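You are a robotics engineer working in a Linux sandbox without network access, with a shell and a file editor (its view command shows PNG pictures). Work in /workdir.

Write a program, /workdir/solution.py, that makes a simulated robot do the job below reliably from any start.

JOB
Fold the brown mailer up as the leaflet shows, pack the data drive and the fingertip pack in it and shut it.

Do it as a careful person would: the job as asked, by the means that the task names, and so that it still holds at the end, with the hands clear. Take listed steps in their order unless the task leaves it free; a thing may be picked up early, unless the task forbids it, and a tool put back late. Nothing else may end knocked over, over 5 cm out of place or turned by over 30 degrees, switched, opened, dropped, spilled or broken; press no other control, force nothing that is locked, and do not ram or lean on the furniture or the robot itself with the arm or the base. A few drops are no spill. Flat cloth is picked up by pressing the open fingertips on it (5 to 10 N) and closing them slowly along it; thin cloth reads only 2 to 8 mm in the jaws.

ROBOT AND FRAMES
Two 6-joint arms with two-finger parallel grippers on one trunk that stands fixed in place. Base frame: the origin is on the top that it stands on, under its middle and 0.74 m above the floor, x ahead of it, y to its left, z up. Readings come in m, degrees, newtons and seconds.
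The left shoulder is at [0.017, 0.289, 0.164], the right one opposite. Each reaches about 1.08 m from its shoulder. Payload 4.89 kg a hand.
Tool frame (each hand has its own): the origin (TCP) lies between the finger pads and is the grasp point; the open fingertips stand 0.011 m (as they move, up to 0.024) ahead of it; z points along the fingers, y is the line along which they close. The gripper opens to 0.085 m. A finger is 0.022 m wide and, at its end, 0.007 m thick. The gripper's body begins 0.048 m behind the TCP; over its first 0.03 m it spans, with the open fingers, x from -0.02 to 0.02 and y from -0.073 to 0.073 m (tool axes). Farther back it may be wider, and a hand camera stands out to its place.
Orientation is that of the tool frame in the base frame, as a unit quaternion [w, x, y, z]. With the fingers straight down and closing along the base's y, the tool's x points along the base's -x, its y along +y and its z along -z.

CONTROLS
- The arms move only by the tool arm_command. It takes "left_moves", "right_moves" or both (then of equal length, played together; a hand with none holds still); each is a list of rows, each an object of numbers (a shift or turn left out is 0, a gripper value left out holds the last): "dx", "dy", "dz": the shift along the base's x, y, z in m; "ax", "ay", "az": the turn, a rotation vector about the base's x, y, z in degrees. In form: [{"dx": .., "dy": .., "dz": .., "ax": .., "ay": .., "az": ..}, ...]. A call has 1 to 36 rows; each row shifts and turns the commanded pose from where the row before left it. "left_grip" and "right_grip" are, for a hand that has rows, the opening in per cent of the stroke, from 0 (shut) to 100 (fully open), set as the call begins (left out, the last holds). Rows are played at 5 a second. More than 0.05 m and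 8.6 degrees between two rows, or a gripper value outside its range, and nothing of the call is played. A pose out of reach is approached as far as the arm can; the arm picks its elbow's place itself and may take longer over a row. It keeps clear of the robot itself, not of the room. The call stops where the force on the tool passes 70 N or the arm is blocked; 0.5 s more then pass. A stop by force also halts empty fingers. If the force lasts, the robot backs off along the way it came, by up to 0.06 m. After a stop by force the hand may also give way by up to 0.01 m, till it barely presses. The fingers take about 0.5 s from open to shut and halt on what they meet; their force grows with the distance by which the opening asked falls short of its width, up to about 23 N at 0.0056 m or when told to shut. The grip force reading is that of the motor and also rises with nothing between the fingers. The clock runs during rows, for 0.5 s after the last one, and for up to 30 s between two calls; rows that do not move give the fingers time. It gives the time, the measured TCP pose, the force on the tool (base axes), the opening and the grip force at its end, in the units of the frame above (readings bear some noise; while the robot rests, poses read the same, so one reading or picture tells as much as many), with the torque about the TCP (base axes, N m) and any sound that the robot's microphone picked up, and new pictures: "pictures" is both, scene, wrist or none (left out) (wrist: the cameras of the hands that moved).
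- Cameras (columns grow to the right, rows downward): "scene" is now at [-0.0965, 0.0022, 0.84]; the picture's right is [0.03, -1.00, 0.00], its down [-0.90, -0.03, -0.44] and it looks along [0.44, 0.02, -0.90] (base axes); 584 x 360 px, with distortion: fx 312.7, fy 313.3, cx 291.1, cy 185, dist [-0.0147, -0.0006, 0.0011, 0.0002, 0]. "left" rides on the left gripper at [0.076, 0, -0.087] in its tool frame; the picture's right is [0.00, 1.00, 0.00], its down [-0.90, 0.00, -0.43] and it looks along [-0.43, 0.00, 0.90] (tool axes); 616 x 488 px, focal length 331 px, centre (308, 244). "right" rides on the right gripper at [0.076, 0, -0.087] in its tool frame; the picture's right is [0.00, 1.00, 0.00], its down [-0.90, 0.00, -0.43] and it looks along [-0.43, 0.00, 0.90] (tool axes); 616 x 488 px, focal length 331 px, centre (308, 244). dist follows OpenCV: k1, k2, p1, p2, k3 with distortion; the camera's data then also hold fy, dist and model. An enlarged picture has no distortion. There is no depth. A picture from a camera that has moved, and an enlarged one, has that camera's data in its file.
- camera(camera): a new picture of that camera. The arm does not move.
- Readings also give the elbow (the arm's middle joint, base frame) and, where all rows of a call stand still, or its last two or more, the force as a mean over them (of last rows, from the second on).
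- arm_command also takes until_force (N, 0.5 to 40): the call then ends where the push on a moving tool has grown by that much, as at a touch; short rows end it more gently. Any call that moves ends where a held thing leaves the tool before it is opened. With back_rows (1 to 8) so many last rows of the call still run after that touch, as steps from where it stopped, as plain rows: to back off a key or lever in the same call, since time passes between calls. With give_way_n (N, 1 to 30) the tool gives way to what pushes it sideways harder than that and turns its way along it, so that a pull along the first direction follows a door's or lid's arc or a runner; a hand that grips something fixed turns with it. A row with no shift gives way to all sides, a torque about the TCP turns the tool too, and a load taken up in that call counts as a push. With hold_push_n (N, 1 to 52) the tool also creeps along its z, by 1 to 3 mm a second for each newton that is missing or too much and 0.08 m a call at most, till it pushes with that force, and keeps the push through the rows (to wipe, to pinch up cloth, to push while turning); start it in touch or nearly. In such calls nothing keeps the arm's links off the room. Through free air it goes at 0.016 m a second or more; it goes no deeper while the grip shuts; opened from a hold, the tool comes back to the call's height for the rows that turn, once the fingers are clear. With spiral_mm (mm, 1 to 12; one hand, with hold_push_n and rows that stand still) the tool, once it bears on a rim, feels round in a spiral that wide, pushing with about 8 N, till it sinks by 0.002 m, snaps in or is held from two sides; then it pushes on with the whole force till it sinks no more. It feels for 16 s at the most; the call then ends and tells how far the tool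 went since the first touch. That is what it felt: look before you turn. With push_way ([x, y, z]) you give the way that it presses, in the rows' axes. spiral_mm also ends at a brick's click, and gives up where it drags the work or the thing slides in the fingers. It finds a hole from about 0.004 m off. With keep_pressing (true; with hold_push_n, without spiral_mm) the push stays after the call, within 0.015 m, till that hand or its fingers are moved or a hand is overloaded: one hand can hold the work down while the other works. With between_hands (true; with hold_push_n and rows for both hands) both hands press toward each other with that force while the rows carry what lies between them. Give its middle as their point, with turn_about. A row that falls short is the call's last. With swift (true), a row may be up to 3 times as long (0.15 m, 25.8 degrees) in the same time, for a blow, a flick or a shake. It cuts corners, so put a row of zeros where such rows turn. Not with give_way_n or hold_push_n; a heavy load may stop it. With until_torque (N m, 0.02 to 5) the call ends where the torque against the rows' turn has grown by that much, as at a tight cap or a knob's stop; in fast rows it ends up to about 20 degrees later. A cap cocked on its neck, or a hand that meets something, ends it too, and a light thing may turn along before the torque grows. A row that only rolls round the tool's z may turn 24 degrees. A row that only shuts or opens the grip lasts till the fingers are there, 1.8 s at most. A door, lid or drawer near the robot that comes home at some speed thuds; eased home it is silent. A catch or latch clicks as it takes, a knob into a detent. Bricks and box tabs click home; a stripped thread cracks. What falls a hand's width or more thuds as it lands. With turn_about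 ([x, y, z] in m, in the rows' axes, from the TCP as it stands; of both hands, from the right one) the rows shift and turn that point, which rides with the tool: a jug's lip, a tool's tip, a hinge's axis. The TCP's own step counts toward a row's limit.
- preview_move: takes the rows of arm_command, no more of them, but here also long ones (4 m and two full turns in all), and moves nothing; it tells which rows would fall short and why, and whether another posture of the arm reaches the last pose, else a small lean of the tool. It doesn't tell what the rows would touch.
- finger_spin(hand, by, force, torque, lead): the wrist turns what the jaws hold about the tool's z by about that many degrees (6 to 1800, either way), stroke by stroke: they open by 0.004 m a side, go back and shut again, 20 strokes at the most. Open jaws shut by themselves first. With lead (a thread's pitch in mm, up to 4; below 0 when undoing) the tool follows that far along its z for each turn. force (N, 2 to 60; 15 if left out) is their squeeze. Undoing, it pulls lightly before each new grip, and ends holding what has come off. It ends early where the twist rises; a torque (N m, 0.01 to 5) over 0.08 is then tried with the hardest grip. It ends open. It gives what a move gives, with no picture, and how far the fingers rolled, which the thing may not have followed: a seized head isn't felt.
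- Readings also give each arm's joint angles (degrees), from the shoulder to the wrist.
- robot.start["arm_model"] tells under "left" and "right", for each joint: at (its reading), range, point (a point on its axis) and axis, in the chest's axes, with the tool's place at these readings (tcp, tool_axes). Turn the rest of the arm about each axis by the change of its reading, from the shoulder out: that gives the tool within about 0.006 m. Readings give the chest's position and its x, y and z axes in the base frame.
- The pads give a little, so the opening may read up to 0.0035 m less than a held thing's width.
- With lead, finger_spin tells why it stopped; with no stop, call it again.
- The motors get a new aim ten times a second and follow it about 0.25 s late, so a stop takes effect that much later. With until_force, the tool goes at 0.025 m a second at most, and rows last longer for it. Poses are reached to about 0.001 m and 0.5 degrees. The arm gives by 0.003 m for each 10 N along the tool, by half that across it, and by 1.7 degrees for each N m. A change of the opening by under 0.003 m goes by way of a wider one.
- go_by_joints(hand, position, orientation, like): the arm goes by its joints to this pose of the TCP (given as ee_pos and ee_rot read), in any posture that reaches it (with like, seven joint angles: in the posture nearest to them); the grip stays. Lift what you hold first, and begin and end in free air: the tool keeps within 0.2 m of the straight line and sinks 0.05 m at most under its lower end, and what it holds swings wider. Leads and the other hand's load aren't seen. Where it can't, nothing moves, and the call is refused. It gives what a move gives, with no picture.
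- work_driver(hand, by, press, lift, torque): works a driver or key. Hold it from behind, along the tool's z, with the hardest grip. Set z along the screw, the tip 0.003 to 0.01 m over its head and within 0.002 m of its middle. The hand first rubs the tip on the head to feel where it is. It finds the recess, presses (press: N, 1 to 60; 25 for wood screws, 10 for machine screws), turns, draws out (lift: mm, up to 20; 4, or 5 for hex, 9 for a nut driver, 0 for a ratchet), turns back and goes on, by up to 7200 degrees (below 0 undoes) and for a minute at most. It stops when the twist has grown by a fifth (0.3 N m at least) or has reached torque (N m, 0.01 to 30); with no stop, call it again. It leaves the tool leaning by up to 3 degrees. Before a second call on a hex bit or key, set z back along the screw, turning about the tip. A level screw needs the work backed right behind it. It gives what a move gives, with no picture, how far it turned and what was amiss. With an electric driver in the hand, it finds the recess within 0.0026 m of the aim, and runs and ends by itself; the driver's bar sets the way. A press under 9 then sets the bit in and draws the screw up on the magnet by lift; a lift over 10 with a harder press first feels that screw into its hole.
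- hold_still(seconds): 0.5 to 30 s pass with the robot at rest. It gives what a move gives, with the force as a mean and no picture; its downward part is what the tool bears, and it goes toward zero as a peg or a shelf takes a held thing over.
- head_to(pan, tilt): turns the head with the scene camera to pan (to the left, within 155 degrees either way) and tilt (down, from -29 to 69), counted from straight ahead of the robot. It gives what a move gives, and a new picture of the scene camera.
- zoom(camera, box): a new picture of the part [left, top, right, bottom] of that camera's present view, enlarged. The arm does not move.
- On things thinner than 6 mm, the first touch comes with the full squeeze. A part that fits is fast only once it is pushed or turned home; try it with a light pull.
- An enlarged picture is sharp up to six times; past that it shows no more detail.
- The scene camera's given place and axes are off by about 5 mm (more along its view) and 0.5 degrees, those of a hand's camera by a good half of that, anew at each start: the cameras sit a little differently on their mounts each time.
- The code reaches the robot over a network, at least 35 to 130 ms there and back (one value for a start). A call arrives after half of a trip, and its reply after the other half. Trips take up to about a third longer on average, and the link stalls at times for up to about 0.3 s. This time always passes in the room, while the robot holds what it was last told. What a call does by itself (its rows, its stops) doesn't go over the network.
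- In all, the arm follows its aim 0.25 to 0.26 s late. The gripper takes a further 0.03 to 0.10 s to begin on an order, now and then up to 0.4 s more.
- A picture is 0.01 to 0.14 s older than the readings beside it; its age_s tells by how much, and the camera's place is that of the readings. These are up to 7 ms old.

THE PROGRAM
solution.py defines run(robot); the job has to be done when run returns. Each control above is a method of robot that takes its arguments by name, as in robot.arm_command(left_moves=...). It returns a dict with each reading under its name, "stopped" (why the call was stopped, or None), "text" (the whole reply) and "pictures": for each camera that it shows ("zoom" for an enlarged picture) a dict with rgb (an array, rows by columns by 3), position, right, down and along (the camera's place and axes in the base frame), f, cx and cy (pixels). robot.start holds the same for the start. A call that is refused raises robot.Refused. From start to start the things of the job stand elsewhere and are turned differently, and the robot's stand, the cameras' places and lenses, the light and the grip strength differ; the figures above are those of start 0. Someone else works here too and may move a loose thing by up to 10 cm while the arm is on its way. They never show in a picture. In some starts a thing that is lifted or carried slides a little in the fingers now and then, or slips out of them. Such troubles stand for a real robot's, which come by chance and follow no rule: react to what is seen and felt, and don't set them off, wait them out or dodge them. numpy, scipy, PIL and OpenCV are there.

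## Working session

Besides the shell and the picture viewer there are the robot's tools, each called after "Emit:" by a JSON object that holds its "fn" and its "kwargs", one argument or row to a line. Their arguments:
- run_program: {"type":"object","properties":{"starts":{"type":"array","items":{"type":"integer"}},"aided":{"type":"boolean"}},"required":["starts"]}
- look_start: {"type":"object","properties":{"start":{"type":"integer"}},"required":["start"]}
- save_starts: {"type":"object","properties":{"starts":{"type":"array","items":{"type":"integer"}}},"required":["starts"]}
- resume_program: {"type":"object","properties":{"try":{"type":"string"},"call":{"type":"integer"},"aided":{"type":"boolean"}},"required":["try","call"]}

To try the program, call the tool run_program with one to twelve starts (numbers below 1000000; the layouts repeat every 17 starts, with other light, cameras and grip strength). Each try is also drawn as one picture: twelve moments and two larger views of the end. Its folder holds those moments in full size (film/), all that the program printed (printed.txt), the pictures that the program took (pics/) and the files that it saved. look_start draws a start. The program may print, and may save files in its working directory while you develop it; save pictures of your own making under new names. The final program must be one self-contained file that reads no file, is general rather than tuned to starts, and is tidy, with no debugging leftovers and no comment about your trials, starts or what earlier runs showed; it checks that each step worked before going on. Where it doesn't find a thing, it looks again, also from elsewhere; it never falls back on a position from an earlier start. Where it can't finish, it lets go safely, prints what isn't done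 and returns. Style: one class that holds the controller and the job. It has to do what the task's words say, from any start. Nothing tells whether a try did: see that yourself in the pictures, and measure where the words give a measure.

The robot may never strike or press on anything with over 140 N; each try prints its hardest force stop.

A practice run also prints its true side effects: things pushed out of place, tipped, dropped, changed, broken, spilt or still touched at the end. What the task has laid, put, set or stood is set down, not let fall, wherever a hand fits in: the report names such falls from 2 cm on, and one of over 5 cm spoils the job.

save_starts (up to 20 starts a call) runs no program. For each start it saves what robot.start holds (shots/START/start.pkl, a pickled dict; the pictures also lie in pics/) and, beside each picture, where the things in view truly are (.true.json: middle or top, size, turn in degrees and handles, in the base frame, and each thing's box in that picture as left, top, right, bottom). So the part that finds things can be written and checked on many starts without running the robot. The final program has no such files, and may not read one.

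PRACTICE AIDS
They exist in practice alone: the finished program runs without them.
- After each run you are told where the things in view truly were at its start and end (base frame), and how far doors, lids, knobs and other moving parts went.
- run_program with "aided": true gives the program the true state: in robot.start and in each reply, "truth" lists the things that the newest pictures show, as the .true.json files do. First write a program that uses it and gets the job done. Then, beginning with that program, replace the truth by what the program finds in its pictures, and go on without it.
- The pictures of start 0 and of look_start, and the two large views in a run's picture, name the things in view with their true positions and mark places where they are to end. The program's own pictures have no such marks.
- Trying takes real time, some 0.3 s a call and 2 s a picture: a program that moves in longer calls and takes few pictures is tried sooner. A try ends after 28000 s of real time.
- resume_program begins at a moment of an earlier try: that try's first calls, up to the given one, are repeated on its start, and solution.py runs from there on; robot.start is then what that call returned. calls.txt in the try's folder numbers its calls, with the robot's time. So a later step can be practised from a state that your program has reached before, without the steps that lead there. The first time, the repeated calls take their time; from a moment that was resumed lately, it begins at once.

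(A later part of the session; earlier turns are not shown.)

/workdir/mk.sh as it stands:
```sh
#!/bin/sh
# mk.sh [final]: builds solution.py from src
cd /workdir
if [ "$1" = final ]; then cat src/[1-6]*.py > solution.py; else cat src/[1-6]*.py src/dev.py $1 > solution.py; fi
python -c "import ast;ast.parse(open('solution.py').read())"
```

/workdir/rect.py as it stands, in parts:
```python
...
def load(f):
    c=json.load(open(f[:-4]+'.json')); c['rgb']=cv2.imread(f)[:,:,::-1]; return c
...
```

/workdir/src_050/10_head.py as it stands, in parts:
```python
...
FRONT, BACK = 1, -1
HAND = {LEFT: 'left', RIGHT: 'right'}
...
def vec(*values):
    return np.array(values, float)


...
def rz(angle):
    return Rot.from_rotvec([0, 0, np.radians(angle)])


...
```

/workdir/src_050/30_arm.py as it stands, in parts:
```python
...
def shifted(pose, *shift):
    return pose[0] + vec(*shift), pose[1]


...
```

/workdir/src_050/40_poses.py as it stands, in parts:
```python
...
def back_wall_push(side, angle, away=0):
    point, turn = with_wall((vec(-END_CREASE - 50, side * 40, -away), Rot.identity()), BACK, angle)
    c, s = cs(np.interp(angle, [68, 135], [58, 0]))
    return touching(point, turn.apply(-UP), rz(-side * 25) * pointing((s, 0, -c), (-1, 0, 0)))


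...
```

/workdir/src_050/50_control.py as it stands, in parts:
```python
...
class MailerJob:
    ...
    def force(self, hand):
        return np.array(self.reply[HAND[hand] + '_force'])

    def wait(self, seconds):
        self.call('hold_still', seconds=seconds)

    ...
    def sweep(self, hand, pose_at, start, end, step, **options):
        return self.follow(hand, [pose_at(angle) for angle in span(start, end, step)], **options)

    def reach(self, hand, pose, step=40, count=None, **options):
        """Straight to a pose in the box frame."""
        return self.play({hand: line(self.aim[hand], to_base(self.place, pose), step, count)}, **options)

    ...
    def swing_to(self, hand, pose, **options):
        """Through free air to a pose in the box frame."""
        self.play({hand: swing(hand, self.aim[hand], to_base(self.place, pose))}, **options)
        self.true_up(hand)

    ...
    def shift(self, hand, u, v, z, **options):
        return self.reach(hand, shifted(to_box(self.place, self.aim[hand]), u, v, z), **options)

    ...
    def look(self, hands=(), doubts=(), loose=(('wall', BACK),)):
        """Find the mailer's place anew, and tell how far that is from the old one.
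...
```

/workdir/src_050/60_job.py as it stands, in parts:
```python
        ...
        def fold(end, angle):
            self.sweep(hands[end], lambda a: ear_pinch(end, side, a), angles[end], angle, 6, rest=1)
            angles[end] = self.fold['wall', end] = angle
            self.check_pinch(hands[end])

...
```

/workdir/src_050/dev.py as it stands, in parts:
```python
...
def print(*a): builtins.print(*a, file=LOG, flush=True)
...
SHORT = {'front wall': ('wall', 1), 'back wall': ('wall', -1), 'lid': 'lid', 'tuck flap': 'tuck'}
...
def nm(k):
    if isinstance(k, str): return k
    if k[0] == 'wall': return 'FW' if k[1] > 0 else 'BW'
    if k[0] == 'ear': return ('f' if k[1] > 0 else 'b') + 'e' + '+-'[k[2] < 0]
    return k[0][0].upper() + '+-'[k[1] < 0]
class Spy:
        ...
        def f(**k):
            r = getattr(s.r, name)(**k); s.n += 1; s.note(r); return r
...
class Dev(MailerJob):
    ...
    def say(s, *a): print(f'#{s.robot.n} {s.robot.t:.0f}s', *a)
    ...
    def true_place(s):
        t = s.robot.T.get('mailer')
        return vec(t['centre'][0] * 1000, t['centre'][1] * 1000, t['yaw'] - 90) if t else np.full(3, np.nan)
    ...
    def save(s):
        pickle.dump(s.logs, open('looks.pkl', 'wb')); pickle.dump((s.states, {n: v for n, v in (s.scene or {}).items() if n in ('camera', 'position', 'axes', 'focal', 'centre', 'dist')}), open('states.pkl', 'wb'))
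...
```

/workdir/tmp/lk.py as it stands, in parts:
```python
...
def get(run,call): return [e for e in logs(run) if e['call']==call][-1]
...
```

```bash
cd /workdir; python - <<'E'
import pickle,glob,re,numpy as np
for d in sorted(glob.glob('runs/04[3-9]_*')+glob.glob('runs/05[01]_*')):
    try: L=pickle.load(open(d+'/looks.pkl','rb'))
    except Exception as e: continue
    L=[l for l in L if l['kind']=='look']
    def tr(l,n):
        t=l['truth'].get(n); return f"{t['now']:.1f}" if t else '  - '
    txt=open(d+'/log.txt').read() if glob.glob(d+'/log.txt') else ''
    g=re.search(r'grip ([\d.]+)',txt); f=re.search(r'overfold_back_wall:\d+ (.*)',txt)
    a=[l for l in L if l['where'].startswith('fold_end') and l['before'][1].get(('wall',-1),0)>60]
    b=[l for l in L if l['where'].startswith('close_side') and l['before'][1].get(('ear',-1,1),0)+l['before'][1].get(('ear',-1,-1),0)>60]
    c=[l for l in L if l['where'].startswith('side_locked')]
    if not(a and b and c): continue
    a,b,c=a[0],b[0],c[0]
    T=[tr(c,n+' wall top') for n in('left','right')]
    print(d[5:].ljust(13),g and g[1],'| BW',tr(a,'back wall'),f"seen {a['after'][2].get(('wall',-1),0):.1f}",'moved',np.round(a['after'][0]-a['before'][0]),'| ears',tr(b,'back wall'),f"{b['after'][2].get(('wall',-1),0):.1f}",'| T',max(T,key=lambda x:float(x) if '-' not in x[:3] else -1),f and f[1][:48])
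E
```

```text
043_start40   None | BW 84.4 seen 83.6 moved [ -9. -11.   6.] | ears 74.2 73.4 | T 78.6 l[-16.  -4.  20.] g0 r[10.  5.  4.] g3 
043_start41   None | BW 85.0 seen 84.7 moved [-6.  9. -4.] | ears 76.2 75.5 | T 78.7 l[12. -5. -1.] g3 r[-19.   7.  21.] g0 
043_start42   None | BW 84.7 seen 84.2 moved [-9. 13. -6.] | ears 76.7 75.6 | T 80.3 l[10. -5.  4.] g3 r[-16.   7.  22.] g0 
043_start44   None | BW 83.1 seen 82.7 moved [-8. -9.  4.] | ears 73.6 72.7 | T 80.5 l[-12.  -4.  16.] g0 r[ 9.  3. -0.] g3 
043_start47   None | BW 84.1 seen 83.7 moved [-10. -14.   7.] | ears 77.3 76.4 | T 78.7 l[-17.  -5.  20.] g0 r[11.  5.  2.] g3 
043_start48   None | BW 86.6 seen 86.2 moved [-2.  3. -1.] | ears 76.7 75.3 | T 79.7 l[13. -6.  6.] g3 r[-20.   7.  22.] g0 
043_start49   None | BW 83.5 seen 82.7 moved [-10.  13.  -7.] | ears 75.8 73.4 | T 79.6 l[10. -5. -1.] g4 r[-17.   7.  20.] g0 
043_start53   None | BW 84.8 seen 84.4 moved [-3.  4. -2.] | ears 74.1 73.2 | T 80.1 l[12. -5.  4.] g3 r[-19.   8.  19.] g0 
044_start50   None | BW 84.7 seen 84.5 moved [-8.  9. -5.] | ears 75.2 73.7 | T 78.6 l[13. -4.  2.] g3 r[-16.   6.  20.] g0 
044_start51   None | BW 84.1 seen 83.3 moved [-8. 12. -5.] | ears 73.8 72.2 | T 80.2 l[11. -5.  5.] g3 r[-19.   7.  18.] g0 
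044_start52   None | BW 84.8 seen 84.3 moved [-7. -9.  4.] | ears 76.1 74.6 | T 79.3 l[-17.  -6.  21.] g0 r[11.  3. -0.] g3 
044_start55   None | BW 85.8 seen 85.5 moved [-7. -9.  4.] | ears 75.8 75.2 | T 79.9 l[-17.  -7.  22.] g0 r[11.  4.  4.] g3 
044_start56   None | BW 85.5 seen 85.3 moved [-3.  1. -0.] | ears 74.6 73.2 | T 80.3 l[10. -6.  7.] g3 r[-19.   7.  21.] g0 
044_start60   None | BW 84.7 seen 84.7 moved [-2.  0.  0.] | ears 72.8 71.5 | T 77.9 l[12. -5.  5.] g3 r[-17.   7.  20.] g0 
044_start62   None | BW 85.1 seen 84.4 moved [-4. -8.  4.] | ears 79.3 77.9 | T 80.5 l[-17.  -8.  20.] g0 r[12.  7.  7.] g3 
044_start63   None | BW 84.7 seen 84.4 moved [-7. -9.  4.] | ears 75.1 74.2 | T 80.3 l[-17.  -7.  20.] g0 r[10.  6.  4.] g3 
045_start103  None | BW 85.1 seen 84.8 moved [ -8. -12.   6.] | ears 76.7 74.5 | T 78.5 l[-18.  -5.  21.] g0 r[12.  4. -1.] g3 
045_start106  None | BW 84.3 seen 83.5 moved [ -8. -12.   6.] | ears 75.2 75.5 | T 80.3 l[-16.  -7.  21.] g0 r[11.  5.  0.] g3 
045_start109  None | BW 84.1 seen 84.2 moved [-11.  14.  -7.] | ears 73.1 71.3 | T 80.3 l[ 9. -3.  3.] g3 r[-15.   6.  21.] g0 
045_start110  None | BW 83.2 seen 82.8 moved [-10.  15.  -7.] | ears 72.6 71.6 | T 56.4 l[ 9. -5.  3.] g3 r[-13.   5.  19.] g0 
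045_start111  None | BW 83.8 seen 83.2 moved [-9.  9. -5.] | ears 75.6 74.2 | T 78.4 l[11. -5. -2.] g3 r[-17.   4.  21.] g0 
045_start112  None | BW 84.9 seen 84.4 moved [ -7. -10.   5.] | ears 73.8 72.6 | T 79.5 l[-18.  -8.  21.] g0 r[11.  6.  4.] g3 
045_start113  None | BW 84.0 seen 84.2 moved [-5.  4. -2.] | ears 71.9 70.6 | T 80.0 l[ 9. -5.  8.] g3 r[-13.   6.  18.] g0 
045_start114  None | BW 85.8 seen 85.4 moved [-5. -5.  3.] | ears 75.9 74.5 | T 80.3 l[-20.  -7.  21.] g0 r[13.  4.  3.] g3 
046_start103  None | BW 84.8 seen 84.4 moved [ -7. -12.   5.] | ears 74.4 72.3 | T 80.0 l[-16.  -5.  21.] g0 r[10.  3.  2.] g3 
046_start110  None | BW 84.0 seen 83.3 moved [-10.  14.  -6.] | ears 74.2 73.9 | T 56.5 l[ 9. -5.  4.] g3 r[-15.   7.  20.] g0 
047_start103  None | BW 84.1 seen 83.6 moved [ -6. -12.   5.] | ears 73.8 71.7 | T 79.1 l [0.6, 1.6, -2.2]
047_start110  None | BW 83.4 seen 83.1 moved [-10.  16.  -7.] | ears 73.4 72.1 | T 80.3 r [-0.2, -0.5, -0.0]
048_start119  30.4 | BW 84.9 seen 84.2 moved [-8. 12. -5.] | ears 76.4 74.7 | T 79.5 l[12. -6.  4.] g3 r[-19.   7.  18.] g0 
048_start121  20.0 | BW 83.5 seen 83.3 moved [-10.  16.  -7.] | ears 77.2 74.9 | T 80.4 l[12. -5.  1.] g4 r[-17.   6.  17.] g0 
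048_start122  32.0 | BW 84.6 seen 84.1 moved [ -8. -10.   6.] | ears 76.0 74.2 | T 79.2 l[-18.  -5.  21.] g0 r[12.  4.  1.] g3 
048_start124  16.8 | BW 83.8 seen 83.6 moved [-11.  11.  -6.] | ears 73.4 71.4 | T 78.9 l[10. -5.  1.] g3 r[-15.   4.  21.] g0 
048_start125  15.9 | BW 83.4 seen 83.2 moved [ -9. -15.   7.] | ears 76.5 74.7 | T 78.2 l[-15.  -6.  19.] g0 r[9. 5. 4.] g3 
048_start132  36.1 | BW 85.7 seen 85.2 moved [-6. -8.  3.] | ears 77.1 76.7 | T 78.9 l[-17.  -4.  21.] g0 r[12.  5.  4.] g3 
048_start133  24.8 | BW 84.3 seen 84.0 moved [-7.  9. -5.] | ears 73.1 71.8 | T 79.7 l[11. -6.  4.] g3 r[-16.   7.  20.] g0 
048_start134  19.0 | BW 84.2 seen 83.8 moved [-9. 11. -6.] | ears 74.0 71.2 | T 80.1 l[ 9. -4.  2.] g4 r[-16.   5.  20.] g0 
049_start113  20.3 | BW 84.1 seen 83.8 moved [-6.  5. -3.] | ears 75.1 73.5 | T 79.9 l[ 8. -5.  6.] g3 r[-16.   6.  18.] g0 
049_start122  31.5 | BW 84.7 seen 83.8 moved [ -7. -10.   5.] | ears 75.2 73.4 | T 79.0 l[-19.  -3.  20.] g0 r[10.  4.  3.] g3 
049_start125  16.2 | BW 83.9 seen 84.0 moved [ -9. -12.   7.] | ears 75.4 74.7 | T 79.5 l[-17.  -6.  20.] g0 r[10.  6.  3.] g3 
049_start132  36.1 | BW 85.5 seen 84.9 moved [-6. -7.  2.] | ears 74.7 74.9 | T 78.8 l[-18.  -5.  21.] g0 r[10.  5.  6.] g3 
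049_start134  18.3 | BW 84.1 seen 83.8 moved [-10.  10.  -6.] | ears 74.5 72.7 | T 79.0 l[11. -4.  0.] g4 r[-16.   4.  19.] g0 
049_start51   29.7 | BW 84.9 seen 84.1 moved [-5.  9. -4.] | ears 74.7 73.0 | T 78.8 l[10. -5.  5.] g3 r[-18.   7.  18.] g0 
050_start140  36.9 | BW   -  seen 85.4 moved [-2.  0.  0.] | ears   -  73.1 | T   -  l[-18.  -5.  20.] g0 r[12.  5.  6.] g3 
050_start141  19.1 | BW   -  seen 81.9 moved [-11.  17.  -8.] | ears   -  72.5 | T   -  l[11. -5.  3.] g3 r[-14.   6.  15.] g0 
050_start142  25.8 | BW   -  seen 84.5 moved [ -9. -12.   6.] | ears   -  74.9 | T   -  l[-16.  -7.  17.] g0 r[10.  6.  4.] g3 
050_start143  28.5 | BW   -  seen 84.6 moved [-9.  7. -4.] | ears   -  73.8 | T   -  l[12. -4. -0.] g3 r[-17.   5.  22.] g0 
050_start144  28.6 | BW   -  seen 83.9 moved [-6. 10. -4.] | ears   -  72.3 | T   -  l[10. -5.  4.] g3 r[-16.   4.  20.] g0 
050_start145  35.5 | BW   -  seen 85.7 moved [-4.  2. -2.] | ears   -  74.5 | T   -  l[14. -5.  5.] g3 r[-19.   5.  21.] g0 
050_start146  28.3 | BW   -  seen 83.1 moved [ -7. -11.   5.] | ears   -  73.3 | T   -  l[-16.  -7.  18.] g0 r[10.  5.  3.] g3 
050_start147  28.2 | BW   -  seen 84.3 moved [-7.  8. -4.] | ears   -  74.7 | T   -  l[11. -6.  6.] g3 r[-16.   6.  21.] g0 
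050_start148  20.8 | BW   -  seen 83.6 moved [ -9. -13.   6.] | ears   -  74.4 | T   -  l[-16.  -4.  20.] g0 r[11.  5.  3.] g3 
050_start149  25.7 | BW   -  seen 83.7 moved [ -8. -12.   6.] | ears   -  73.1 | T   -  l[-19.  -5.  19.] g0 r[13.  6.  0.] g3 
051_start141  19.1 | BW 82.4 seen 82.0 moved [-10.  16.  -7.] | ears 73.4 71.1 | T 75.2 l[ 9. -4.  4.] g3 r[-15.   6.  15.] g0 
051_start142  25.7 | BW 84.4 seen 84.0 moved [-8. -9.  4.] | ears 77.1 73.9 | T 79.9 l[-17.  -8.  18.] g0 r[10.  5.  6.] g3 
```

```bash
cd /workdir; cat > src/x_bw.py <<'E'

class XBw(Dev):
    N = 2
    def steps(s): return super().steps()[:s.N]
    def peek(s, tag, h):
        s.robot.new = {}; s.robot.camera(camera='scene'); s.robot.camera(camera=HAND[-h])
        T = {SHORT[n]: t['now'] for n, t in s.robot.new.items() if n in SHORT}; m = s.robot.T['mailer']
        F = lambda x: rz(-s.place[2]).apply(s.force(x)) * vec(1, h, 1)
        s.say('B', tag, F(h), F(-h), s.true_place() - s.place, f"t{m['tilt']:.1f}", *[f'{nm(k)}{T[k]:.1f}' for k in (('wall', -1), 'lid', ('wall', 1), ('ear', -1, h), ('ear', -1, -h)) if k in T])
    def overfold_back_wall(s, hand):
        s.say('grip', s.reply[HAND[-hand] + '_grip_force'])
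        start = back_wall_push(hand, 68, 12)
        s.swing_to(hand, shifted(start, -30, hand * 150, 30), gap=0)
        s.reach(hand, start)
        s.sweep(hand, lambda a: back_wall_push(hand, a), 68, 138, 5, rest=1); s.peek('138', hand)
        for d in (14, 5, 4, 3):
            s.shift(hand, 0, 0, -d, step=4, rest=1); s.peek(d, hand)
        s.wait(8); s.peek('held', hand)
        s.sweep(hand, lambda a: back_wall_push(hand, a), 143, 78, 5)
        s.shift(hand, -20, hand * 190, 60)
        s.fold.update({('wall', BACK): 84, 'lid': 0})
        s.look(); s.say('seen', round(s.fold['wall', BACK], 1)); s.peek('free', hand)
def run(robot):
    job = XBw(robot)
    try: job.run()
    finally: job.save()
E
./mk.sh src/x_bw.py
```

```text
(no output)
```

Emit:
{"fn": "run_program", "kwargs": {
  "starts": [141,142,110],
  "aided": true
}}

```text
start 141: the program ran to its end; ended at 142 s after 73 calls; force stops 0; side effects: none; picture: runs/052_start141/film.png
truly, at the start (base frame, m): brown mailer middle [0.227, 0.051, 0.002], turned 108.0 degrees; data drive middle [0.226, -0.377, 0.008], turned 58.0 degrees; brown mailer inside top [0.223, 0.05, 0.003], turned 108.0 degrees; fingertip pack middle [0.207, 0.379, 0.01], turned 145.0 degrees; brown mailer left front ear middle [0.361, -0.048, 0.002], turned to -0.0 degrees (shut 90.0, open 0.0); brown mailer left inner wall middle [0.291, -0.148, 0.002], turned to 0.0 degrees (shut 90.0, open 0.0); brown mailer left wall top middle [0.281, -0.115, 0.002], turned to 0.0 degrees (shut 90.0, open 0.0); brown mailer left outer wall middle [0.27, -0.082, 0.002], turned to 0.0 degrees (shut 90.0, open 0.0); brown mailer front wall middle [0.32, 0.081, 0.002], turned to 0.0 degrees (shut 90.0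, open 0.0)
truly, at the end (base frame, m): brown mailer middle [0.306, 0.043, 0.002], turned 174.0 degrees; data drive middle [0.226, -0.377, 0.008], turned 58.0 degrees; brown mailer inside top [0.306, 0.039, 0.003], turned 174.0 degrees; fingertip pack middle [0.207, 0.379, 0.01], turned 145.0 degrees; brown mailer left front ear middle [0.447, 0.105, 0.031], turned to -1.2 degrees (shut 90.0, open 0.0); brown mailer left inner wall middle [0.514, 0.023, -0.001], turned to 0.1 degrees (shut 90.0, open 0.0); brown mailer left wall top middle [0.48, 0.026, 0.0], turned to -0.1 degrees (shut 90.0, open 0.0); brown mailer left lid wing middle [0.419, -0.04, 0.131], turned to 0.0 degrees (shut 90.0, open 0.0); brown mailer left outer wall middle [0.445, 0.03, 0.001], turned to -1.4 degrees (shut 90.0, open 0.0); brown mailer left back ear middle [0.431, -0.047, 0.031], turned to -18.2 degrees (shut 90.0, open 0.0); brown mailer front wall middle [0.313, 0.117, 0.032], turned to 75.1 degrees (shut 90.0, open 0.0); brown mailer lid middle [0.299, -0.029, 0.129], turned to 0.3 degrees (shut 90.0, open 0.0); brown mailer back wall middle [0.299, -0.024, 0.033], turned to 87.3 degrees (shut 90.0, open 0.0); brown mailer tuck flap middle [0.299, -0.032, 0.222], turned to 0.0 degrees (shut 90.0, open 0.0); brown mailer right front ear middle [0.179, 0.13, 0.031], turned to -0.0 degrees (shut 90.0, open 0.0); brown mailer right lid wing middle [0.179, -0.017, 0.131], turned to 0.1 degrees (shut 90.0, open 0.0)
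truly, parts that move: brown mailer left front ear turns from 90 (shut) to 0 (open) degrees: -0 at the start, -3 to 2.6 on the way, -1.2 at the end; brown mailer left inner wall turns from 90 (shut) to 0 (open) degrees: 0 at the start, 0 to 0.1 on the way, 0.1 at the end; brown mailer left wall top turns from 90 (shut) to 0 (open) degrees: 0 at the start, -0.1 to 0 on the way, -0.1 at the end; brown mailer left outer wall turns from 90 (shut) to 0 (open) degrees: 0 at the start, -4 to 0 on the way, -1.4 at the end; brown mailer front wall turns from 90 (shut) to 0 (open) degrees: 0 at the start, -0.2 to 134.2 on the way, 75.1 at the end; brown mailer right front ear turns from 90 (shut) to 0 (open) degrees: -0 at the start, -0 to 0.2 on the way, -0 at the end; brown mailer right outer wall turns from 90 (shut) to 0 (open) degrees: 0 at the start, -0.6 to 0.2 on the way, -0 at the end; brown mailer left back ear turns from 90 (shut) to 0 (open) degrees: 0 at the start, -40.5 to 3.6 on the way, -18.2 at the end

start 142: the program ran to its end; ended at 141 s after 73 calls; force stops 0; side effects: none; picture: runs/052_start142/film.png
truly, at the start (base frame, m): brown mailer middle [0.261, -0.047, 0.002], turned 70.0 degrees; brown mailer inside top [0.258, -0.045, 0.003], turned 70.0 degrees; fingertip pack middle [0.162, 0.283, 0.01], turned -114.0 degrees; brown mailer right front ear middle [0.399, 0.046, 0.002], turned to -0.0 degrees (shut 90.0, open 0.0); brown mailer right inner wall middle [0.334, 0.15, 0.002], turned to 0.0 degrees (shut 90.0, open 0.0); brown mailer right wall top middle [0.322, 0.117, 0.002], turned to 0.0 degrees (shut 90.0, open 0.0); brown mailer right outer wall middle [0.31, 0.085, 0.002], turned to 0.0 degrees (shut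 90.0, open 0.0); brown mailer front wall middle [0.353, -0.081, 0.002], turned to 0.0 degrees (shut 90.0, open 0.0); brown mailer right back ear middle [0.217, 0.113, 0.002], turned to 0.0 degrees (shut 90.0, open 0.0)
truly, at the end (base frame, m): brown mailer middle [0.315, -0.032, 0.002], turned 0.0 degrees; brown mailer inside top [0.315, -0.028, 0.003], turned 0.0 degrees; fingertip pack middle [0.162, 0.283, 0.01], turned -114.0 degrees; brown mailer right front ear middle [0.45, -0.106, 0.031], turned to 1.2 degrees (shut 90.0, open 0.0); brown mailer right inner wall middle [0.525, -0.033, -0.001], turned to 0.1 degrees (shut 90.0, open 0.0); brown mailer right lid wing middle [0.436, 0.035, 0.131], turned to 0.0 degrees (shut 90.0, open 0.0); brown mailer right wall top middle [0.49, -0.033, 0.0], turned to -0.0 degrees (shut 90.0, open 0.0); brown mailer right outer wall middle [0.455, -0.033, 0.001], turned to -1.3 degrees (shut 90.0, open 0.0); brown mailer right back ear middle [0.448, 0.046, 0.032], turned to -23.5 degrees (shut 90.0, open 0.0); brown mailer front wall middle [0.315, -0.107, 0.032], turned to 74.8 degrees (shut 90.0, open 0.0); brown mailer lid middle [0.316, 0.035, 0.13], turned to 0.4 degrees (shut 90.0, open 0.0); brown mailer back wall middle [0.316, 0.034, 0.033], turned to 89.5 degrees (shut 90.0, open 0.0); brown mailer tuck flap middle [0.316, 0.035, 0.222], turned to 0.0 degrees (shut 90.0, open 0.0); brown mailer left front ear middle [0.181, -0.107, 0.031], turned to -0.0 degrees (shut 90.0, open 0.0); brown mailer left lid wing middle [0.195, 0.035, 0.131], turned to 0.1 degrees (shut 90.0, open 0.0); brown mailer left outer wall middle [0.175, -0.032, 0.002], turned to 0.2 degrees (shut 90.0, open 0.0)
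truly, parts that move: brown mailer right front ear turns from 90 (shut) to 0 (open) degrees: -0 at the start, -3.4 to 3.6 on the way, 1.2 at the end; brown mailer right inner wall turns from 90 (shut) to 0 (open) degrees: 0 at the start, 0 to 0.1 on the way, 0.1 at the end; brown mailer right wall top turns from 90 (shut) to 0 (open) degrees: 0 at the start, 0 to 0 on the way, -0 at the end; brown mailer right outer wall turns from 90 (shut) to 0 (open) degrees: 0 at the start, -2.3 to 0 on the way, -1.3 at the end; brown mailer front wall turns from 90 (shut) to 0 (open) degrees: 0 at the start, 0 to 133.9 on the way, 74.8 at the end; brown mailer right back ear turns from 90 (shut) to 0 (open) degrees: 0 at the start, -51 to 3.8 on the way, -23.5 at the end; brown mailer left front ear turns from 90 (shut) to 0 (open) degrees: -0 at the start, -0 to 0.1 on the way, -0 at the end; brown mailer left outer wall turns from 90 (shut) to 0 (open) degrees: 0 at the start, -1 to 0.2 on the way, 0.2 at the end

start 110: the program ran to its end; ended at 187 s after 101 calls; force stops 0; side effects: none; picture: runs/052_start110/film.png
truly, at the start (base frame, m): brown mailer middle [0.213, -0.011, 0.002], turned 72.0 degrees; data drive middle [0.203, -0.366, 0.008], turned -79.0 degrees; brown mailer inside top [0.209, -0.01, 0.003], turned 72.0 degrees; fingertip pack middle [0.166, 0.289, 0.01], turned 148.0 degrees; piece of cord middle [-0.016, -0.584, 0.003]
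truly, at the end (base frame, m): brown mailer middle [0.308, 0.04, 0.002], turned 175.0 degrees; data drive middle [0.299, -0.404, 0.008], turned -180.0 degrees; brown mailer inside top [0.308, 0.036, 0.003], turned 175.0 degrees; fingertip pack middle [0.166, 0.289, 0.01], turned 148.0 degrees; brown mailer left front ear middle [0.448, 0.104, 0.031], turned to -0.7 degrees (shut 90.0, open 0.0); brown mailer left inner wall middle [0.516, 0.024, -0.001], turned to 0.0 degrees (shut 90.0, open 0.0); brown mailer left wall top middle [0.482, 0.026, 0.0], turned to -0.2 degrees (shut 90.0, open 0.0); brown mailer left lid wing middle [0.422, -0.04, 0.131], turned to 0.0 degrees (shut 90.0, open 0.0); brown mailer left outer wall middle [0.447, 0.029, 0.001], turned to -1.4 degrees (shut 90.0, open 0.0); brown mailer left back ear middle [0.434, -0.048, 0.031], turned to -19.2 degrees (shut 90.0, open 0.0); brown mailer front wall middle [0.314, 0.115, 0.032], turned to 74.8 degrees (shut 90.0, open 0.0); brown mailer lid middle [0.302, -0.031, 0.129], turned to 0.4 degrees (shut 90.0, open 0.0); brown mailer back wall middle [0.302, -0.027, 0.033], turned to 87.7 degrees (shut 90.0, open 0.0); brown mailer tuck flap middle [0.302, -0.034, 0.222], turned to 0.0 degrees (shut 90.0, open 0.0); brown mailer right front ear middle [0.18, 0.125, 0.031], turned to 0.2 degrees (shut 90.0, open 0.0); brown mailer right lid wing middle [0.182, -0.021, 0.131], turned to 0.1 degrees (shut 90.0, open 0.0)
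truly, parts that move: brown mailer right front ear turns from 90 (shut) to 0 (open) degrees: -0 at the start, -0 to 0.3 on the way, 0.2 at the end; brown mailer right inner wall turns from 90 (shut) to 0 (open) degrees: 0 at the start, 0 to 0.2 on the way, 0.2 at the end; brown mailer right wall top turns from 90 (shut) to 0 (open) degrees: 0 at the start, 0 to 0.1 on the way, 0 at the end; brown mailer left front ear turns from 90 (shut) to 0 (open) degrees: -0 at the start, -2.3 to 2.5 on the way, -0.7 at the end; brown mailer right outer wall turns from 90 (shut) to 0 (open) degrees: 0 at the start, -0.5 to 0 on the way, 0 at the end; brown mailer front wall turns from 90 (shut) to 0 (open) degrees: 0 at the start, 0 to 134.1 on the way, 74.8 at the end; brown mailer left outer wall turns from 90 (shut) to 0 (open) degrees: 0 at the start, -3 to 0.1 on the way, -1.4 at the end; brown mailer right back ear turns from 90 (shut) to 0 (open) degrees: 0 at the start, -42.6 to 0.1 on the way, -19.2 at the end
```

```bash
cd /workdir; for d in runs/052_*; do echo == $d; grep -A30 " grip " $d/log.txt | grep -v " f overfold" | cut -c1-200; done
```

```text
== runs/052_start110
#72 147s grip 17.2
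#77 158s B 138 [-4. -2.  2.] [2. 2. 4.] [-4.  7. -3.] t4.0 BW135.2 lid0.0 FW44.2 be--0.6 be+-0.9
#80 160s B 14 [-2. -2. 10.] [3. 1. 5.] [-4.  8. -4.] t0.0 BW139.4 lid0.0 FW40.1 be--6.0 be+-6.1
#83 162s B 5 [-3.  0. 15.] [3. 1. 4.] [-4.  8. -4.] t0.0 BW142.8 lid0.0 FW40.1 be--12.8 be+-12.8
#86 163s B 4 [-2. -1. 18.] [3. 2. 4.] [-4.  8. -4.] t0.0 BW145.5 lid0.0 FW40.0 be--19.6 be+-19.6
#89 164s B 3 [-4. -1. 21.] [3. 0. 4.] [-4.  8. -4.] t0.0 BW147.6 lid0.0 FW40.0 be--25.1 be+-25.1
#92 173s B held [-0. -1. 14.] [2. 1. 5.] [-4.  8. -4.] t0.0 BW151.7 lid0.1 FW39.9 be--42.6 be+-42.6
#95 179s L overfold_back_wall:1808 [310.  37.  87.] moved [-4.  7. -3.] err [-0.  0. -0.] q0.70 be--19 FW44 BW92
#95 179s seen 84
#97 179s B free [ 1.  1. -0.] [1. 0. 2.] [ 0. -0.  0.] t5.0 BW92.2 lid0.4 FW44.4 be--19.2
#101 187s L fold_end_walls:1367 [307.  41.  85.] moved [-3.  4. -1.] err [-1.  1.  0.] q0.85 FW75 BW88
The mailer is folded, packed and shut.
== runs/052_start141
#44 103s grip 19.5
#49 114s B 138 [-4. -1.  2.] [ 3. -0.  5.] [-5.  9. -4.] t5.0 BW134.9 lid-0.0 FW44.8 be--0.2 be+-0.7
#52 116s B 14 [-5. -1. 10.] [4. 1. 4.] [-5. 10. -4.] t0.0 BW139.7 lid-0.0 FW40.3 be--6.4 be+-6.4
#55 118s B 5 [-1. -3. 15.] [4. 1. 4.] [-5. 10. -4.] t0.0 BW143.1 lid-0.0 FW40.3 be--13.8 be+-13.8
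#58 119s B 4 [-2. -1. 21.] [3. 1. 3.] [-5. 10. -4.] t0.0 BW145.9 lid0.0 FW40.3 be--20.4 be+-20.4
#61 120s B 3 [-2. -1. 21.] [3. 1. 4.] [-5. 10. -4.] t0.0 BW147.7 lid0.0 FW40.3 be--25.9 be+-25.9
#64 129s B held [ 0. -0. 14.] [2. 1. 4.] [-5.  9. -4.] t0.0 BW151.2 lid0.0 FW40.2 be--40.5 be+-40.5
#67 135s L overfold_back_wall:1808 [309.  38.  86.] moved [-5.  8. -4.] err [-1.  0.  0.] q0.72 fe--2 be--18 FW44 BW92
#67 135s seen 84
#69 135s B free [ 0. -1. -0.] [1. 0. 3.] [ 1. -0. -0.] t4.0 BW91.6 lid0.3 FW44.1 be--18.2
#73 142s L fold_end_walls:1367 [304.  44.  84.] moved [-5.  6. -2.] err [-2.  1.  0.] q0.85 FW75 BW87
The mailer is folded, packed and shut.
== runs/052_start142
#44 102s grip 26.3
#49 113s B 138 [-5. -4.  3.] [3. 2. 5.] [-3. -8.  3.] t5.0 BW136.3 lid0.0 FW44.8 be+-1.5 be--1.7
#52 115s B 14 [-4. -5. 11.] [5. 2. 7.] [-4. -9.  4.] t0.0 BW140.7 lid0.0 FW40.0 be+-7.9 be--7.9
#55 116s B 5 [-3. -6. 16.] [5. 2. 7.] [-3. -9.  4.] t0.0 BW143.9 lid0.0 FW39.9 be+-15.0 be--15.0
#58 118s B 4 [-1. -4. 20.] [4. 2. 7.] [-3. -9.  4.] t0.0 BW146.0 lid0.0 FW39.8 be+-20.8 be--20.8
#61 119s B 3 [-2. -5. 24.] [4. 2. 7.] [-3. -9.  4.] t0.0 BW148.1 lid0.0 FW39.8 be+-26.2 be--26.2
#64 127s B held [ 1. -2. 13.] [3. 3. 7.] [-3. -8.  3.] t0.0 BW154.1 lid0.0 FW39.5 be+-51.0 be--51.0
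#67 133s L overfold_back_wall:1808 [314. -34. -88.] moved [-0. -4.  2.] err [ 2. -0. -0.] q0.60 be+-24 FW43 BW93
#67 133s seen 84
#69 133s B free [-0.  0. -0.] [ 1. -1.  2.] [-2.  0. -1.] t4.0 BW93.3 lid0.4 FW43.2 be+-23.5
#73 141s L fold_end_walls:1367 [314. -33. -90.] moved [ 0.  1. -2.] err [-1. -1. -0.] q0.87 FW75 BW90
The mailer is folded, packed and shut.
```

```bash
cd /workdir; cat tmp/sub.py; sed -n 1,80p dry2.py
```

```text
def sub(f,a,b):
    f='/workdir/'+(f if '.' in f else __import__('glob').glob(f'/workdir/src/{f}*')[0][9:])
    s=open(f).read(); assert s.count(a)==1,(f,a,s.count(a)); open(f,'w').write(s.replace(a,b))
"""kinematic dry run of src/*: python dry2.py LAYOUT... (env SIDE, V=1)"""
import glob,sys,os,pickle,time,traceback,json
for f in sorted(glob.glob('src/[1-6]*.py'))[:4]: exec(compile(open(f).read(),f,'exec'))
SRC=open('src/50_control.py').read()+open('src/60_job.py').read(); exec(compile(SRC,'job','exec')); LINES=SRC.split('\n')
import dry,arm,geo
np.set_printoptions(precision=0,suppress=True,linewidth=200)
L=[((298,-397,86),(193,295,-58)),((294,-283,77),(216,434,-118)),((295,-452,24),(318,262,113)),((236,-417,20),(130,278,111)),((60,-160,110),(237,571,-157)),((226,-377,58),(207,379,145)),((245,-449,-172),(162,283,-114)),((82,-269,-84),(288,357,-80)),((203,-366,-79),(166,289,148)),((257,-428,-24),(127,248,-178)),((251,-317,-144),(199,273,-169)),((241,-348,160),(40,245,109)),((153,-307,-16),(187,296,29)),((196,-360,-24),(233,412,-20)),((272,-331,65),(284,338,-145)),((227,-351,53),(200,316,-92)),((276,-390,60),(190,277,-52))]
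EE=[438,438,438,338,438,388,388,388,388,438,388,338,438,388,388,438,388]
class Robot:
    class Refused(Exception): pass
class Dry(MailerJob):
    def __init__(s,i,items=None,place=None):
        s.i=i; r=Robot(); r.start=pickle.load(open(f'shots/{i}/start.pkl','rb')); s.held=None; s.bad={}; s.wall={}; s.rows=0; s.calls=0
        t=[t for t in json.load(open(f'shots/{i}/pics/000_scene.true.json'))['things'] if t['name']=='brown mailer'][0]
        s.P={h:MailerJob.measured(type('x',(),{'reply':r.start}),h) for h in HAND}; s.gap={1:85,-1:85}
        super().__init__(r); s.place=vec(t['centre'][0]*1000,t['centre'][1]*1000,t['yaw']-90) if place is None else place; s.edge=EE[i]; arm.EDGE[0]=EE[i]/1000
        s.items={n:vec(*p) for n,p in zip(ITEMS,items or L[i])}; s.notes=[]
    def measured(s,h): return s.P[h]
    def opening(s,h): return s.gap[h] or s.held or 2.6
    def force(s,h): return vec(0,0,0)
    def call(s,c,**k):
        s.reply=dict(text='',stopped=None); s.calls+=1; s.clicks+=1
        if c=='hold_still': s.rows+=5*k['seconds']
        if c!='arm_command': return
        st=[f for f in traceback.extract_stack() if f.filename=='job' and f.name not in('play','follow','sweep','reach','reach_both','swing_both','swing_to','shift','withdraw','grip','let_go','travel','<lambda>','attempt','run')]
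        where='/'.join(f'{f.name}:{f.lineno}' for f in st[-2:]); n=max(len(v) for a,v in k.items() if 'moves' in a); s.rows+=n+3
        for i in range(n):
            for h in HAND:
                if HAND[h]+'_moves' in k:
                    w=k[HAND[h]+'_moves'][i]; d=vec(w['dx'],w['dy'],w['dz'])*1000; a=vec(w['ax'],w['ay'],w['az']); assert np.linalg.norm(d)<50 and np.linalg.norm(a)<8.6
                    s.P[h]=(s.P[h][0]+d,Rot.from_rotvec(np.radians(a))*s.P[h][1])
            for h in HAND:
                sp=np.vstack(arm_model(h,s.P[h],0)[1][:2]); m=(sp[:,0]-sp[:,3]).min()-(s.edge-740); w0=where.split(':')[0]; s.wall[w0]=min(s.wall.get(w0,999),round(m))
            if os.environ.get('FAST') or (i%2 and i<n-1): continue
            pr=dry.problems({HAND[h]:(s.P[h][0]/1000,s.P[h][1]) for h in HAND})
            if not any(x in where for x in ('carry','overfold_back_wall','fold:','push_on','crease_tuck')):
              pl={n:p for n,p in mailer_plates(s.place,s.fold).items() if plate_corners(p)[:,2].max()>10}
              for h in HAND:
                up,lo,bo,fi=arm_model(h,s.P[h],s.gap[h])[1]; sp=np.vstack([lo,bo])
                for nm,p in pl.items():
                    x=(plate_distance(p,sp[:,:3])-sp[:,3]).min()
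                    if x<0: pr.append(f'{HAND[h]} hits {nm}'.replace("'",''))
            for h in HAND:
                if 'transfer' in where or 'close_on' in where or 'lower' in where: break
                sp=s.spheres(h)[21:]
                for nm,p in s.items.items():
                    if nm not in s.packed and (plate_distance(item_plates(nm,p)[nm],sp[:,:3])-sp[:,3]).min()<3: pr.append(f'{HAND[h]} hits {nm}')
            if pr: s.bad.setdefault(where,set()).update(pr)
    def packing_place(s):
        p=super().packing_place()
        if os.environ.get('PX'): p[0]=s.edge-float(os.environ['PX'])
        return p
    def view(s,c): pass
    def zoom(s,*a): pass
    def look(s,*a,**k): return 0
    def spot_item(s,*a): return True
    def look_inside(s,n):
        global inside_box
        inside_box=lambda v,p,n: to_box(p,(vec(*s.items[n][:2],0),DOWN))[0][:2]
        return super().look_inside(n)
    def survey(s):
        for v in ((380,150,22,0),(440,300,0,90)): s.swing_both({h:overview(h,*v) for h in HAND},gap=85)
        s.swing_both({h:parked(h) for h in HAND})
    def plan_turn(s):
        r=super().plan_turn(); s.notes.append(f'side {r[0]} y {r[1][-1][1]:.0f} n{len(r[1])}{"" if abs(r[1][1][2]-s.place[2])>1e-6 else " slide"} way {[n[0] for n in r[2]]}'); return r
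    def transfer(s,name,plan):
        s.notes.append(f"{name[0]}:{HAND[plan['hand']][0].upper()}{plan['grasp']}t{plan['flip']}"+('' if abs(plan['aside'][0][1])==320 else f"aside{plan['aside'][0]}")+f"->{plan['goal']}"); s.held=50
        super().transfer(name,plan); s.held=None
    def attempt(s,t,step,n): return super().attempt(t,step,1)
if __name__=='__main__':
  for i in sys.argv[1:]:
    t0=time.time(); j=Dry(int(i)); p=j.place.copy()
    import io,contextlib
    with contextlib.redirect_stdout(io.StringIO()) as o: j.run()
    print(i,EE[int(i)],p,'; '.join(j.notes),f'{j.calls} calls {j.rows/5:.0f}s cpu {time.time()-t0:.0f}',o.getvalue().replace('The mailer is folded, packed and shut.','')[:150].strip())
    print('   wall',sorted([(m,w) for w,m in j.wall.items() if m<90]))
    for w,b in j.bad.items(): print('    ',w,sorted(b))
```

```bash
cd /workdir; cat src/20_pictures.py
```

```text
# ---------------------------------------------------------------- pictures
# A view is a dict: camera, position, axes (right, down, along as columns), focal, centre, dist,
# rgb (the table is white at 1) and clear (0 where the robot is in the way).

def corrected(view, error):
    """The view with its camera shifted (mm) and turned (degrees) in its own axes."""
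    turn = cv2.Rodrigues(np.radians(error[3:]))[0]
    return dict(view, position=view['position'] + view['axes'] @ error[:3], axes=view['axes'] @ turn)


def project(view, points):
    """Pixels of points, and the size of a pixel at each of them."""
    local = (points - view['position']) @ view['axes']
    depth = np.maximum(local[..., 2], 20)
    x, y = np.clip(local[..., 0] / depth, -3, 3), np.clip(local[..., 1] / depth, -3, 3)
    k1, k2, p1, p2, k3 = view['dist']
    r2 = np.minimum(x * x + y * y, 3)
    radial = 1 + r2 * (k1 + r2 * (k2 + r2 * k3))
    bent = np.stack([x * radial + 2 * p1 * x * y + p2 * (r2 + 2 * x * x),
                     y * radial + p1 * (r2 + 2 * y * y) + 2 * p2 * x * y], -1)
    return bent * view['focal'] + view['centre'], depth / view['focal'][0]


def sample(image, pixels, outside=0.):
    """The image's values at rows of pixels."""
    return cv2.remap(image, pixels.astype(np.float32), None, cv2.INTER_LINEAR,
                     borderMode=cv2.BORDER_CONSTANT, borderValue=outside)


def clear_of(view, spheres):
    """An image that is 0 where the spheres are seen, else 1."""
    clear = np.ones(view['rgb'].shape[:2], np.float32)
    spheres = spheres[(spheres[:, :3] - view['position']) @ view['axes'][:, 2] > spheres[:, 3] + 20]
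    for (x, y), size, radius in zip(*project(view, spheres[:, :3]), spheres[:, 3]):
        cv2.circle(clear, (int(x), int(y)), int((radius + 3) / size), 0, -1)
    return clear


def colour_maps(view, colour):
    """Two images: how surely (-1 to 1) a pixel has the colour, and a level that steps at its edges."""
    if colour not in view:
        rgb = cv2.GaussianBlur(view['rgb'], (0, 0), 0.7)
        red, green, blue = cv2.split(rgb)
        total = red + green + blue + 0.05
        if colour == 'brown':
            level = red - blue
            sure = np.minimum(level / total - 0.075, (green - blue) / total - 0.035) / 0.035
        elif colour == 'blue':
            level = -red
            sure = ((blue - red) / np.clip(total, 0.7, 1.2) - 0.14) / 0.08
        elif colour == 'dark':
            level = -np.maximum(red, blue)
            bright = cv2.blur(cv2.dilate(cv2.blur(np.maximum(red, blue), (5, 5)), np.ones((61, 61))), (21, 21))
            sure = (0.6 + level / np.maximum(bright, 0.5)) / 0.08
        else:
            level = red
            sure = (red - 0.5) / 0.1
        view[colour] = np.clip(sure, -1, 1) * view['clear'], level
    return view[colour]


def silhouette(view, plates):
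    mask = np.zeros(view['rgb'].shape[:2], np.uint8)
    for plate in plates.values():
        pixels = project(view, plate_corners(plate))[0]
        cv2.fillConvexPoly(mask, cv2.convexHull(np.round(pixels * 16).astype(np.int32)), 1, shift=4)
    return mask.astype(np.float32)


def outline_points(view, plates, spacing=4):
    """Points on the plates' outline in a view: their plates' names, their places on them, outward normals."""
    mask = silhouette(view, plates)
    found = {}
    for name, (turn, offset, outline, thickness) in plates.items():
        local, edge = [], []
        for a, b in zip(outline, np.roll(outline, -1, 0)):
            count = int(np.linalg.norm(b - a) / spacing) + 1
            local += [(*(a + (b - a) * (i + 0.5) / count), 0) for i in range(count)]
            edge += [(*(b - a) / np.linalg.norm(b - a), 0)] * count
        low, edge = np.array(local), np.array(edge)
        high = low + thickness * UP
        at_low, at_high, ahead, middle = (project(view, p @ turn.T + offset)[0] for p in (
            low, high, low + edge, (low + high).mean(0) / 2))
        normal = (ahead - at_low) @ np.array([[0., -1], [1, 0]])
        normal /= np.linalg.norm(normal, axis=1, keepdims=True) + 1e-9
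        normal *= np.sign((((at_low + at_high) / 2 - middle) * normal).sum(1))[:, None]
        upper = (((at_high - at_low) * normal).sum(1) > 0)[:, None]
        pixels = np.where(upper, at_high, at_low)
        free = sample(mask, pixels[:, None] + normal[:, None] * vec(2.5, 5)[:, None], 1).max(1) < 0.5
        if free.any():
            found[name] = np.where(upper, high, low)[free], normal[free]
    return found


def match_edges(view, plates, colour, reach):
    """Pair the plates' outline with the nearest edges of the colour, at most reach mm away.

    Gives the pairs (plate, points on it, normals, pixels) and how many outline points there were.
    """
    sure, level = colour_maps(view, colour)
    pairs, total = [], 0
    for name, (local, normal) in outline_points(view, plates).items():
        pixels, scale = project(view, local @ plates[name][0].T + plates[name][1])
        half = int(2 * max(reach / scale.mean(), 2))
        steps = np.arange(-half - 6, half + 7) / 2
        line = pixels[:, None] + normal[:, None] * steps[:, None]
        is_in, value = sample(sure, line, np.nan), sample(level, line, np.nan)
        middle = np.arange(6, len(steps) - 6)
        step = sum(value[:, middle - k] - value[:, middle + k] for k in (1, 2, 3))
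        real = (is_in[:, middle - 6] > 0) & (is_in[:, middle + 6] < 0)
        step = np.nan_to_num(np.where(real, step, 0))
        best = (step * (1 - 0.4 * np.abs(steps[middle]) / steps[middle[-1]])).argmax(1)
        rows = np.flatnonzero((best > 0) & (best < len(middle) - 1))
        before, peak, after = (step[rows, best[rows] + k] for k in (-1, 0, 1))
        good = (before > 0) & (after > 0)
        shift = np.clip(0.5 * (before - after) / np.minimum(before - 2 * peak + after, -1e-6), -1, 1)
        rows, distance = rows[good], (steps[middle[best[rows]]] + shift / 2)[good]
        total += (np.abs(is_in[:, [half, half + 12]]) > 0).all(1).sum()
        if len(rows):
            pairs.append((name, local[rows], normal[rows], pixels[rows] + normal[rows] * distance[:, None]))
    return pairs, total


def edge_errors(view, plates, pairs):
    errors = [np.zeros(0)]
    for name, local, normal, target in pairs:
        pixels, scale = project(view, local @ plates[name][0].T + plates[name][1])
        errors.append(((pixels - target) * normal).sum(1) * scale)
    return np.concatenate(errors)


def fit_outline(model, guess, spread, colour, reaches):
    """Fit the parameters of model, which gives (views, plates), to the colour's edges.

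    Gives the parameters and the share of the outline that then lies on an edge.
    """
    guess, spread = np.array(guess, float), np.array(spread, float)
    values = guess.copy()
    for reach in reaches:
        views, plates = model(values)
        matches = [match_edges(view, plates, colour, reach) for view in views]

        def errors(trial):
            views, plates = model(trial)
            return np.concatenate([edge_errors(view, plates, pairs) for view, (pairs, _) in zip(views, matches)])

        def softened(trial):
            error, soft = errors(trial), max(reach / 4, 0.7)
            return np.r_[np.sign(error) * np.sqrt(np.log1p((error / soft) ** 2)) * soft / 2, (trial - guess) / spread]

        values = least_squares(softened, values, x_scale=spread, max_nfev=6).x
    return values, (np.abs(errors(values)) < 2).sum() / max(sum(total for _, total in matches), 1)


def overlap(views, place, fold):
    """Area (square cm) of the mailer's silhouette that is card, less the area that is not."""
    plates = mailer_plates(place, fold)
    return sum((silhouette(view, plates) * colour_maps(view, 'brown')[0]).sum() * project(view, plates['floor'][1])[1] ** 2
               for view in views) / 100


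def search_place(views, probes, xs, ys, yaws):
    """The place (x, y, yaw) where one of the views best shows the probes' colours, and that score.

    A probe is (colour, 1 to have it or -1 not to, points relative to the place). The score, -1 to 1, is
    midway between the probes' mean and the worst of them; what lies outside a picture counts nothing.
    """
    def scores(view, grid, yaw, share=slice(None)):
        each = [sign * sample(colour_maps(view, colour)[0],
                              project(view, grid[:, None] + rz(yaw).apply(points[share]))[0]).mean(1)
                for colour, sign, points in probes]
        return (np.mean(each, 0) + np.min(each, 0)) / 2

    grid = np.array([(x, y, 0) for x in xs for y in ys], float)
    best = None, -np.inf
    for view in views:
        rough = sum(scores(view, grid, yaw, slice(i % 7, None, 7)) for i, yaw in enumerate(yaws[::len(yaws) // 9]))
        likely = grid[np.argsort(-rough)[:400]]
        for yaw in yaws:
            score = scores(view, likely, yaw)
            if score.max() > best[1]:
                best = vec(*likely[score.argmax(), :2], yaw), score.max()
    return best


def ring(length, width, z):
    """Points round a rectangle."""
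    corners = np.array(rectangle(-length / 2, length / 2, -width / 2, width / 2))
    return np.array([(*(a + (b - a) * f), z) for a, b in zip(corners, np.roll(corners, -1, 0))
                     for f in np.arange(8) / 8])


def item_probes(name, face_up):
    """A thing's colour with the bright table round it. The dark thing has a bright label on its face."""
    (length, width, height), colour, _ = ITEMS[name]
    around = ring(length + 30, width + 30, height / 2)
    probes = [(colour, 1, ring(length - 9, width - 9, height)), (colour, -1, around), ('bright', 1, around)]
    if colour == 'dark' and face_up:
        probes.append(('bright', 1, ring(30, 22, height)))
    return probes


def mailer_probes(view, place, fold):
    """Points that are card, and points just outside the outline as this view sees it."""
    plates = mailer_plates(place, fold)
    inside, outside = [], []
    for name, (local, normal) in outline_points(view, plates, spacing=15).items():
        points = local @ plates[name][0].T + plates[name][1]
        outward = 10 * normal @ view['axes'][:, :2].T
        inside.append(points - outward)
        outside.append(points + outward)
    return [('brown', sign, rz(-place[2]).apply(np.vstack(points) - vec(*place[:2], 0)))
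            for sign, points in ((1, inside), (-1, outside))]


def locate_mailer(views, place, fold):
    """The share of the mailer's outline that is found, its place and its crease angles, from a guess at both.

    Where the guess leads to a poor fit, other leans of the back wall are tried, and then other places.
    """
    def fit(place, fold):
        values, share = fit_outline(lambda x: (views, mailer_plates(x[:3], dict(zip(fold, x[3:])))),
                                    [*place, *fold.values()], [20, 20, 8] + [3] * len(fold), 'brown', (14, 6, 3))
        return share, values[:3], dict(zip(fold, values[3:]))

    def best_lean(place):
        fits = [fit(place, fold)]
        for change in (-7, 7, -14):
            if fold.get(('wall', BACK)) and max(share for share, _, _ in fits) < 0.88:
                fits.append(fit(place, {**fold, ('wall', BACK): fold['wall', BACK] + change}))
        return max(fits, key=lambda result: result[0])

    nearby = best_lean(place)
    if nearby[0] > 0.7:
        return nearby
    shifts = np.arange(-150, 151, 10)
    found, _ = search_place(views[:1], mailer_probes(views[0], place, fold), place[0] + shifts, place[1] + shifts,
                            place[2] + np.arange(-44, 45, 4))
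    return max(nearby, best_lean(found), key=lambda result: result[0])


def inside_box(view, place, name):
    """Where in the box (u, v) a thing lies; None if it isn't there."""
    grid = np.array([[(u, v, 15.) for u in range(-60, 61, 2)] for v in range(-96, 97, 2)])
    pixels = project(view, grid @ rz(place[2]).as_matrix().T + vec(*place[:2], 0))[0]
    blue, brown = (sample(colour_maps(view, colour)[0], pixels) for colour in ('blue', 'brown'))
    mask = blue > 0 if ITEMS[name][1] == 'blue' else (blue < 0) & (brown < 0)
    mask = cv2.morphologyEx(mask.astype(np.uint8), cv2.MORPH_OPEN, np.ones((3, 3))) > 0
    return grid[mask, :2].mean(0) if 4 * mask.sum() > 0.45 * np.prod(ITEMS[name][0][:2]) else None


def table_edge(view):
    """The x of the table's front edge."""
    xs, ys = np.arange(250., 600), np.arange(-450., 450, 10)
    pixels = project(view, np.array([[(x, y, 0) for x in xs] for y in ys]))[0]
    level = sample(colour_maps(view, 'bright')[1], pixels, np.nan)
    drop = np.nan_to_num(level[:, :-4] - level[:, 4:])
    return xs[np.clip(drop, 0, None).sum(0).argmax()] + 2
```

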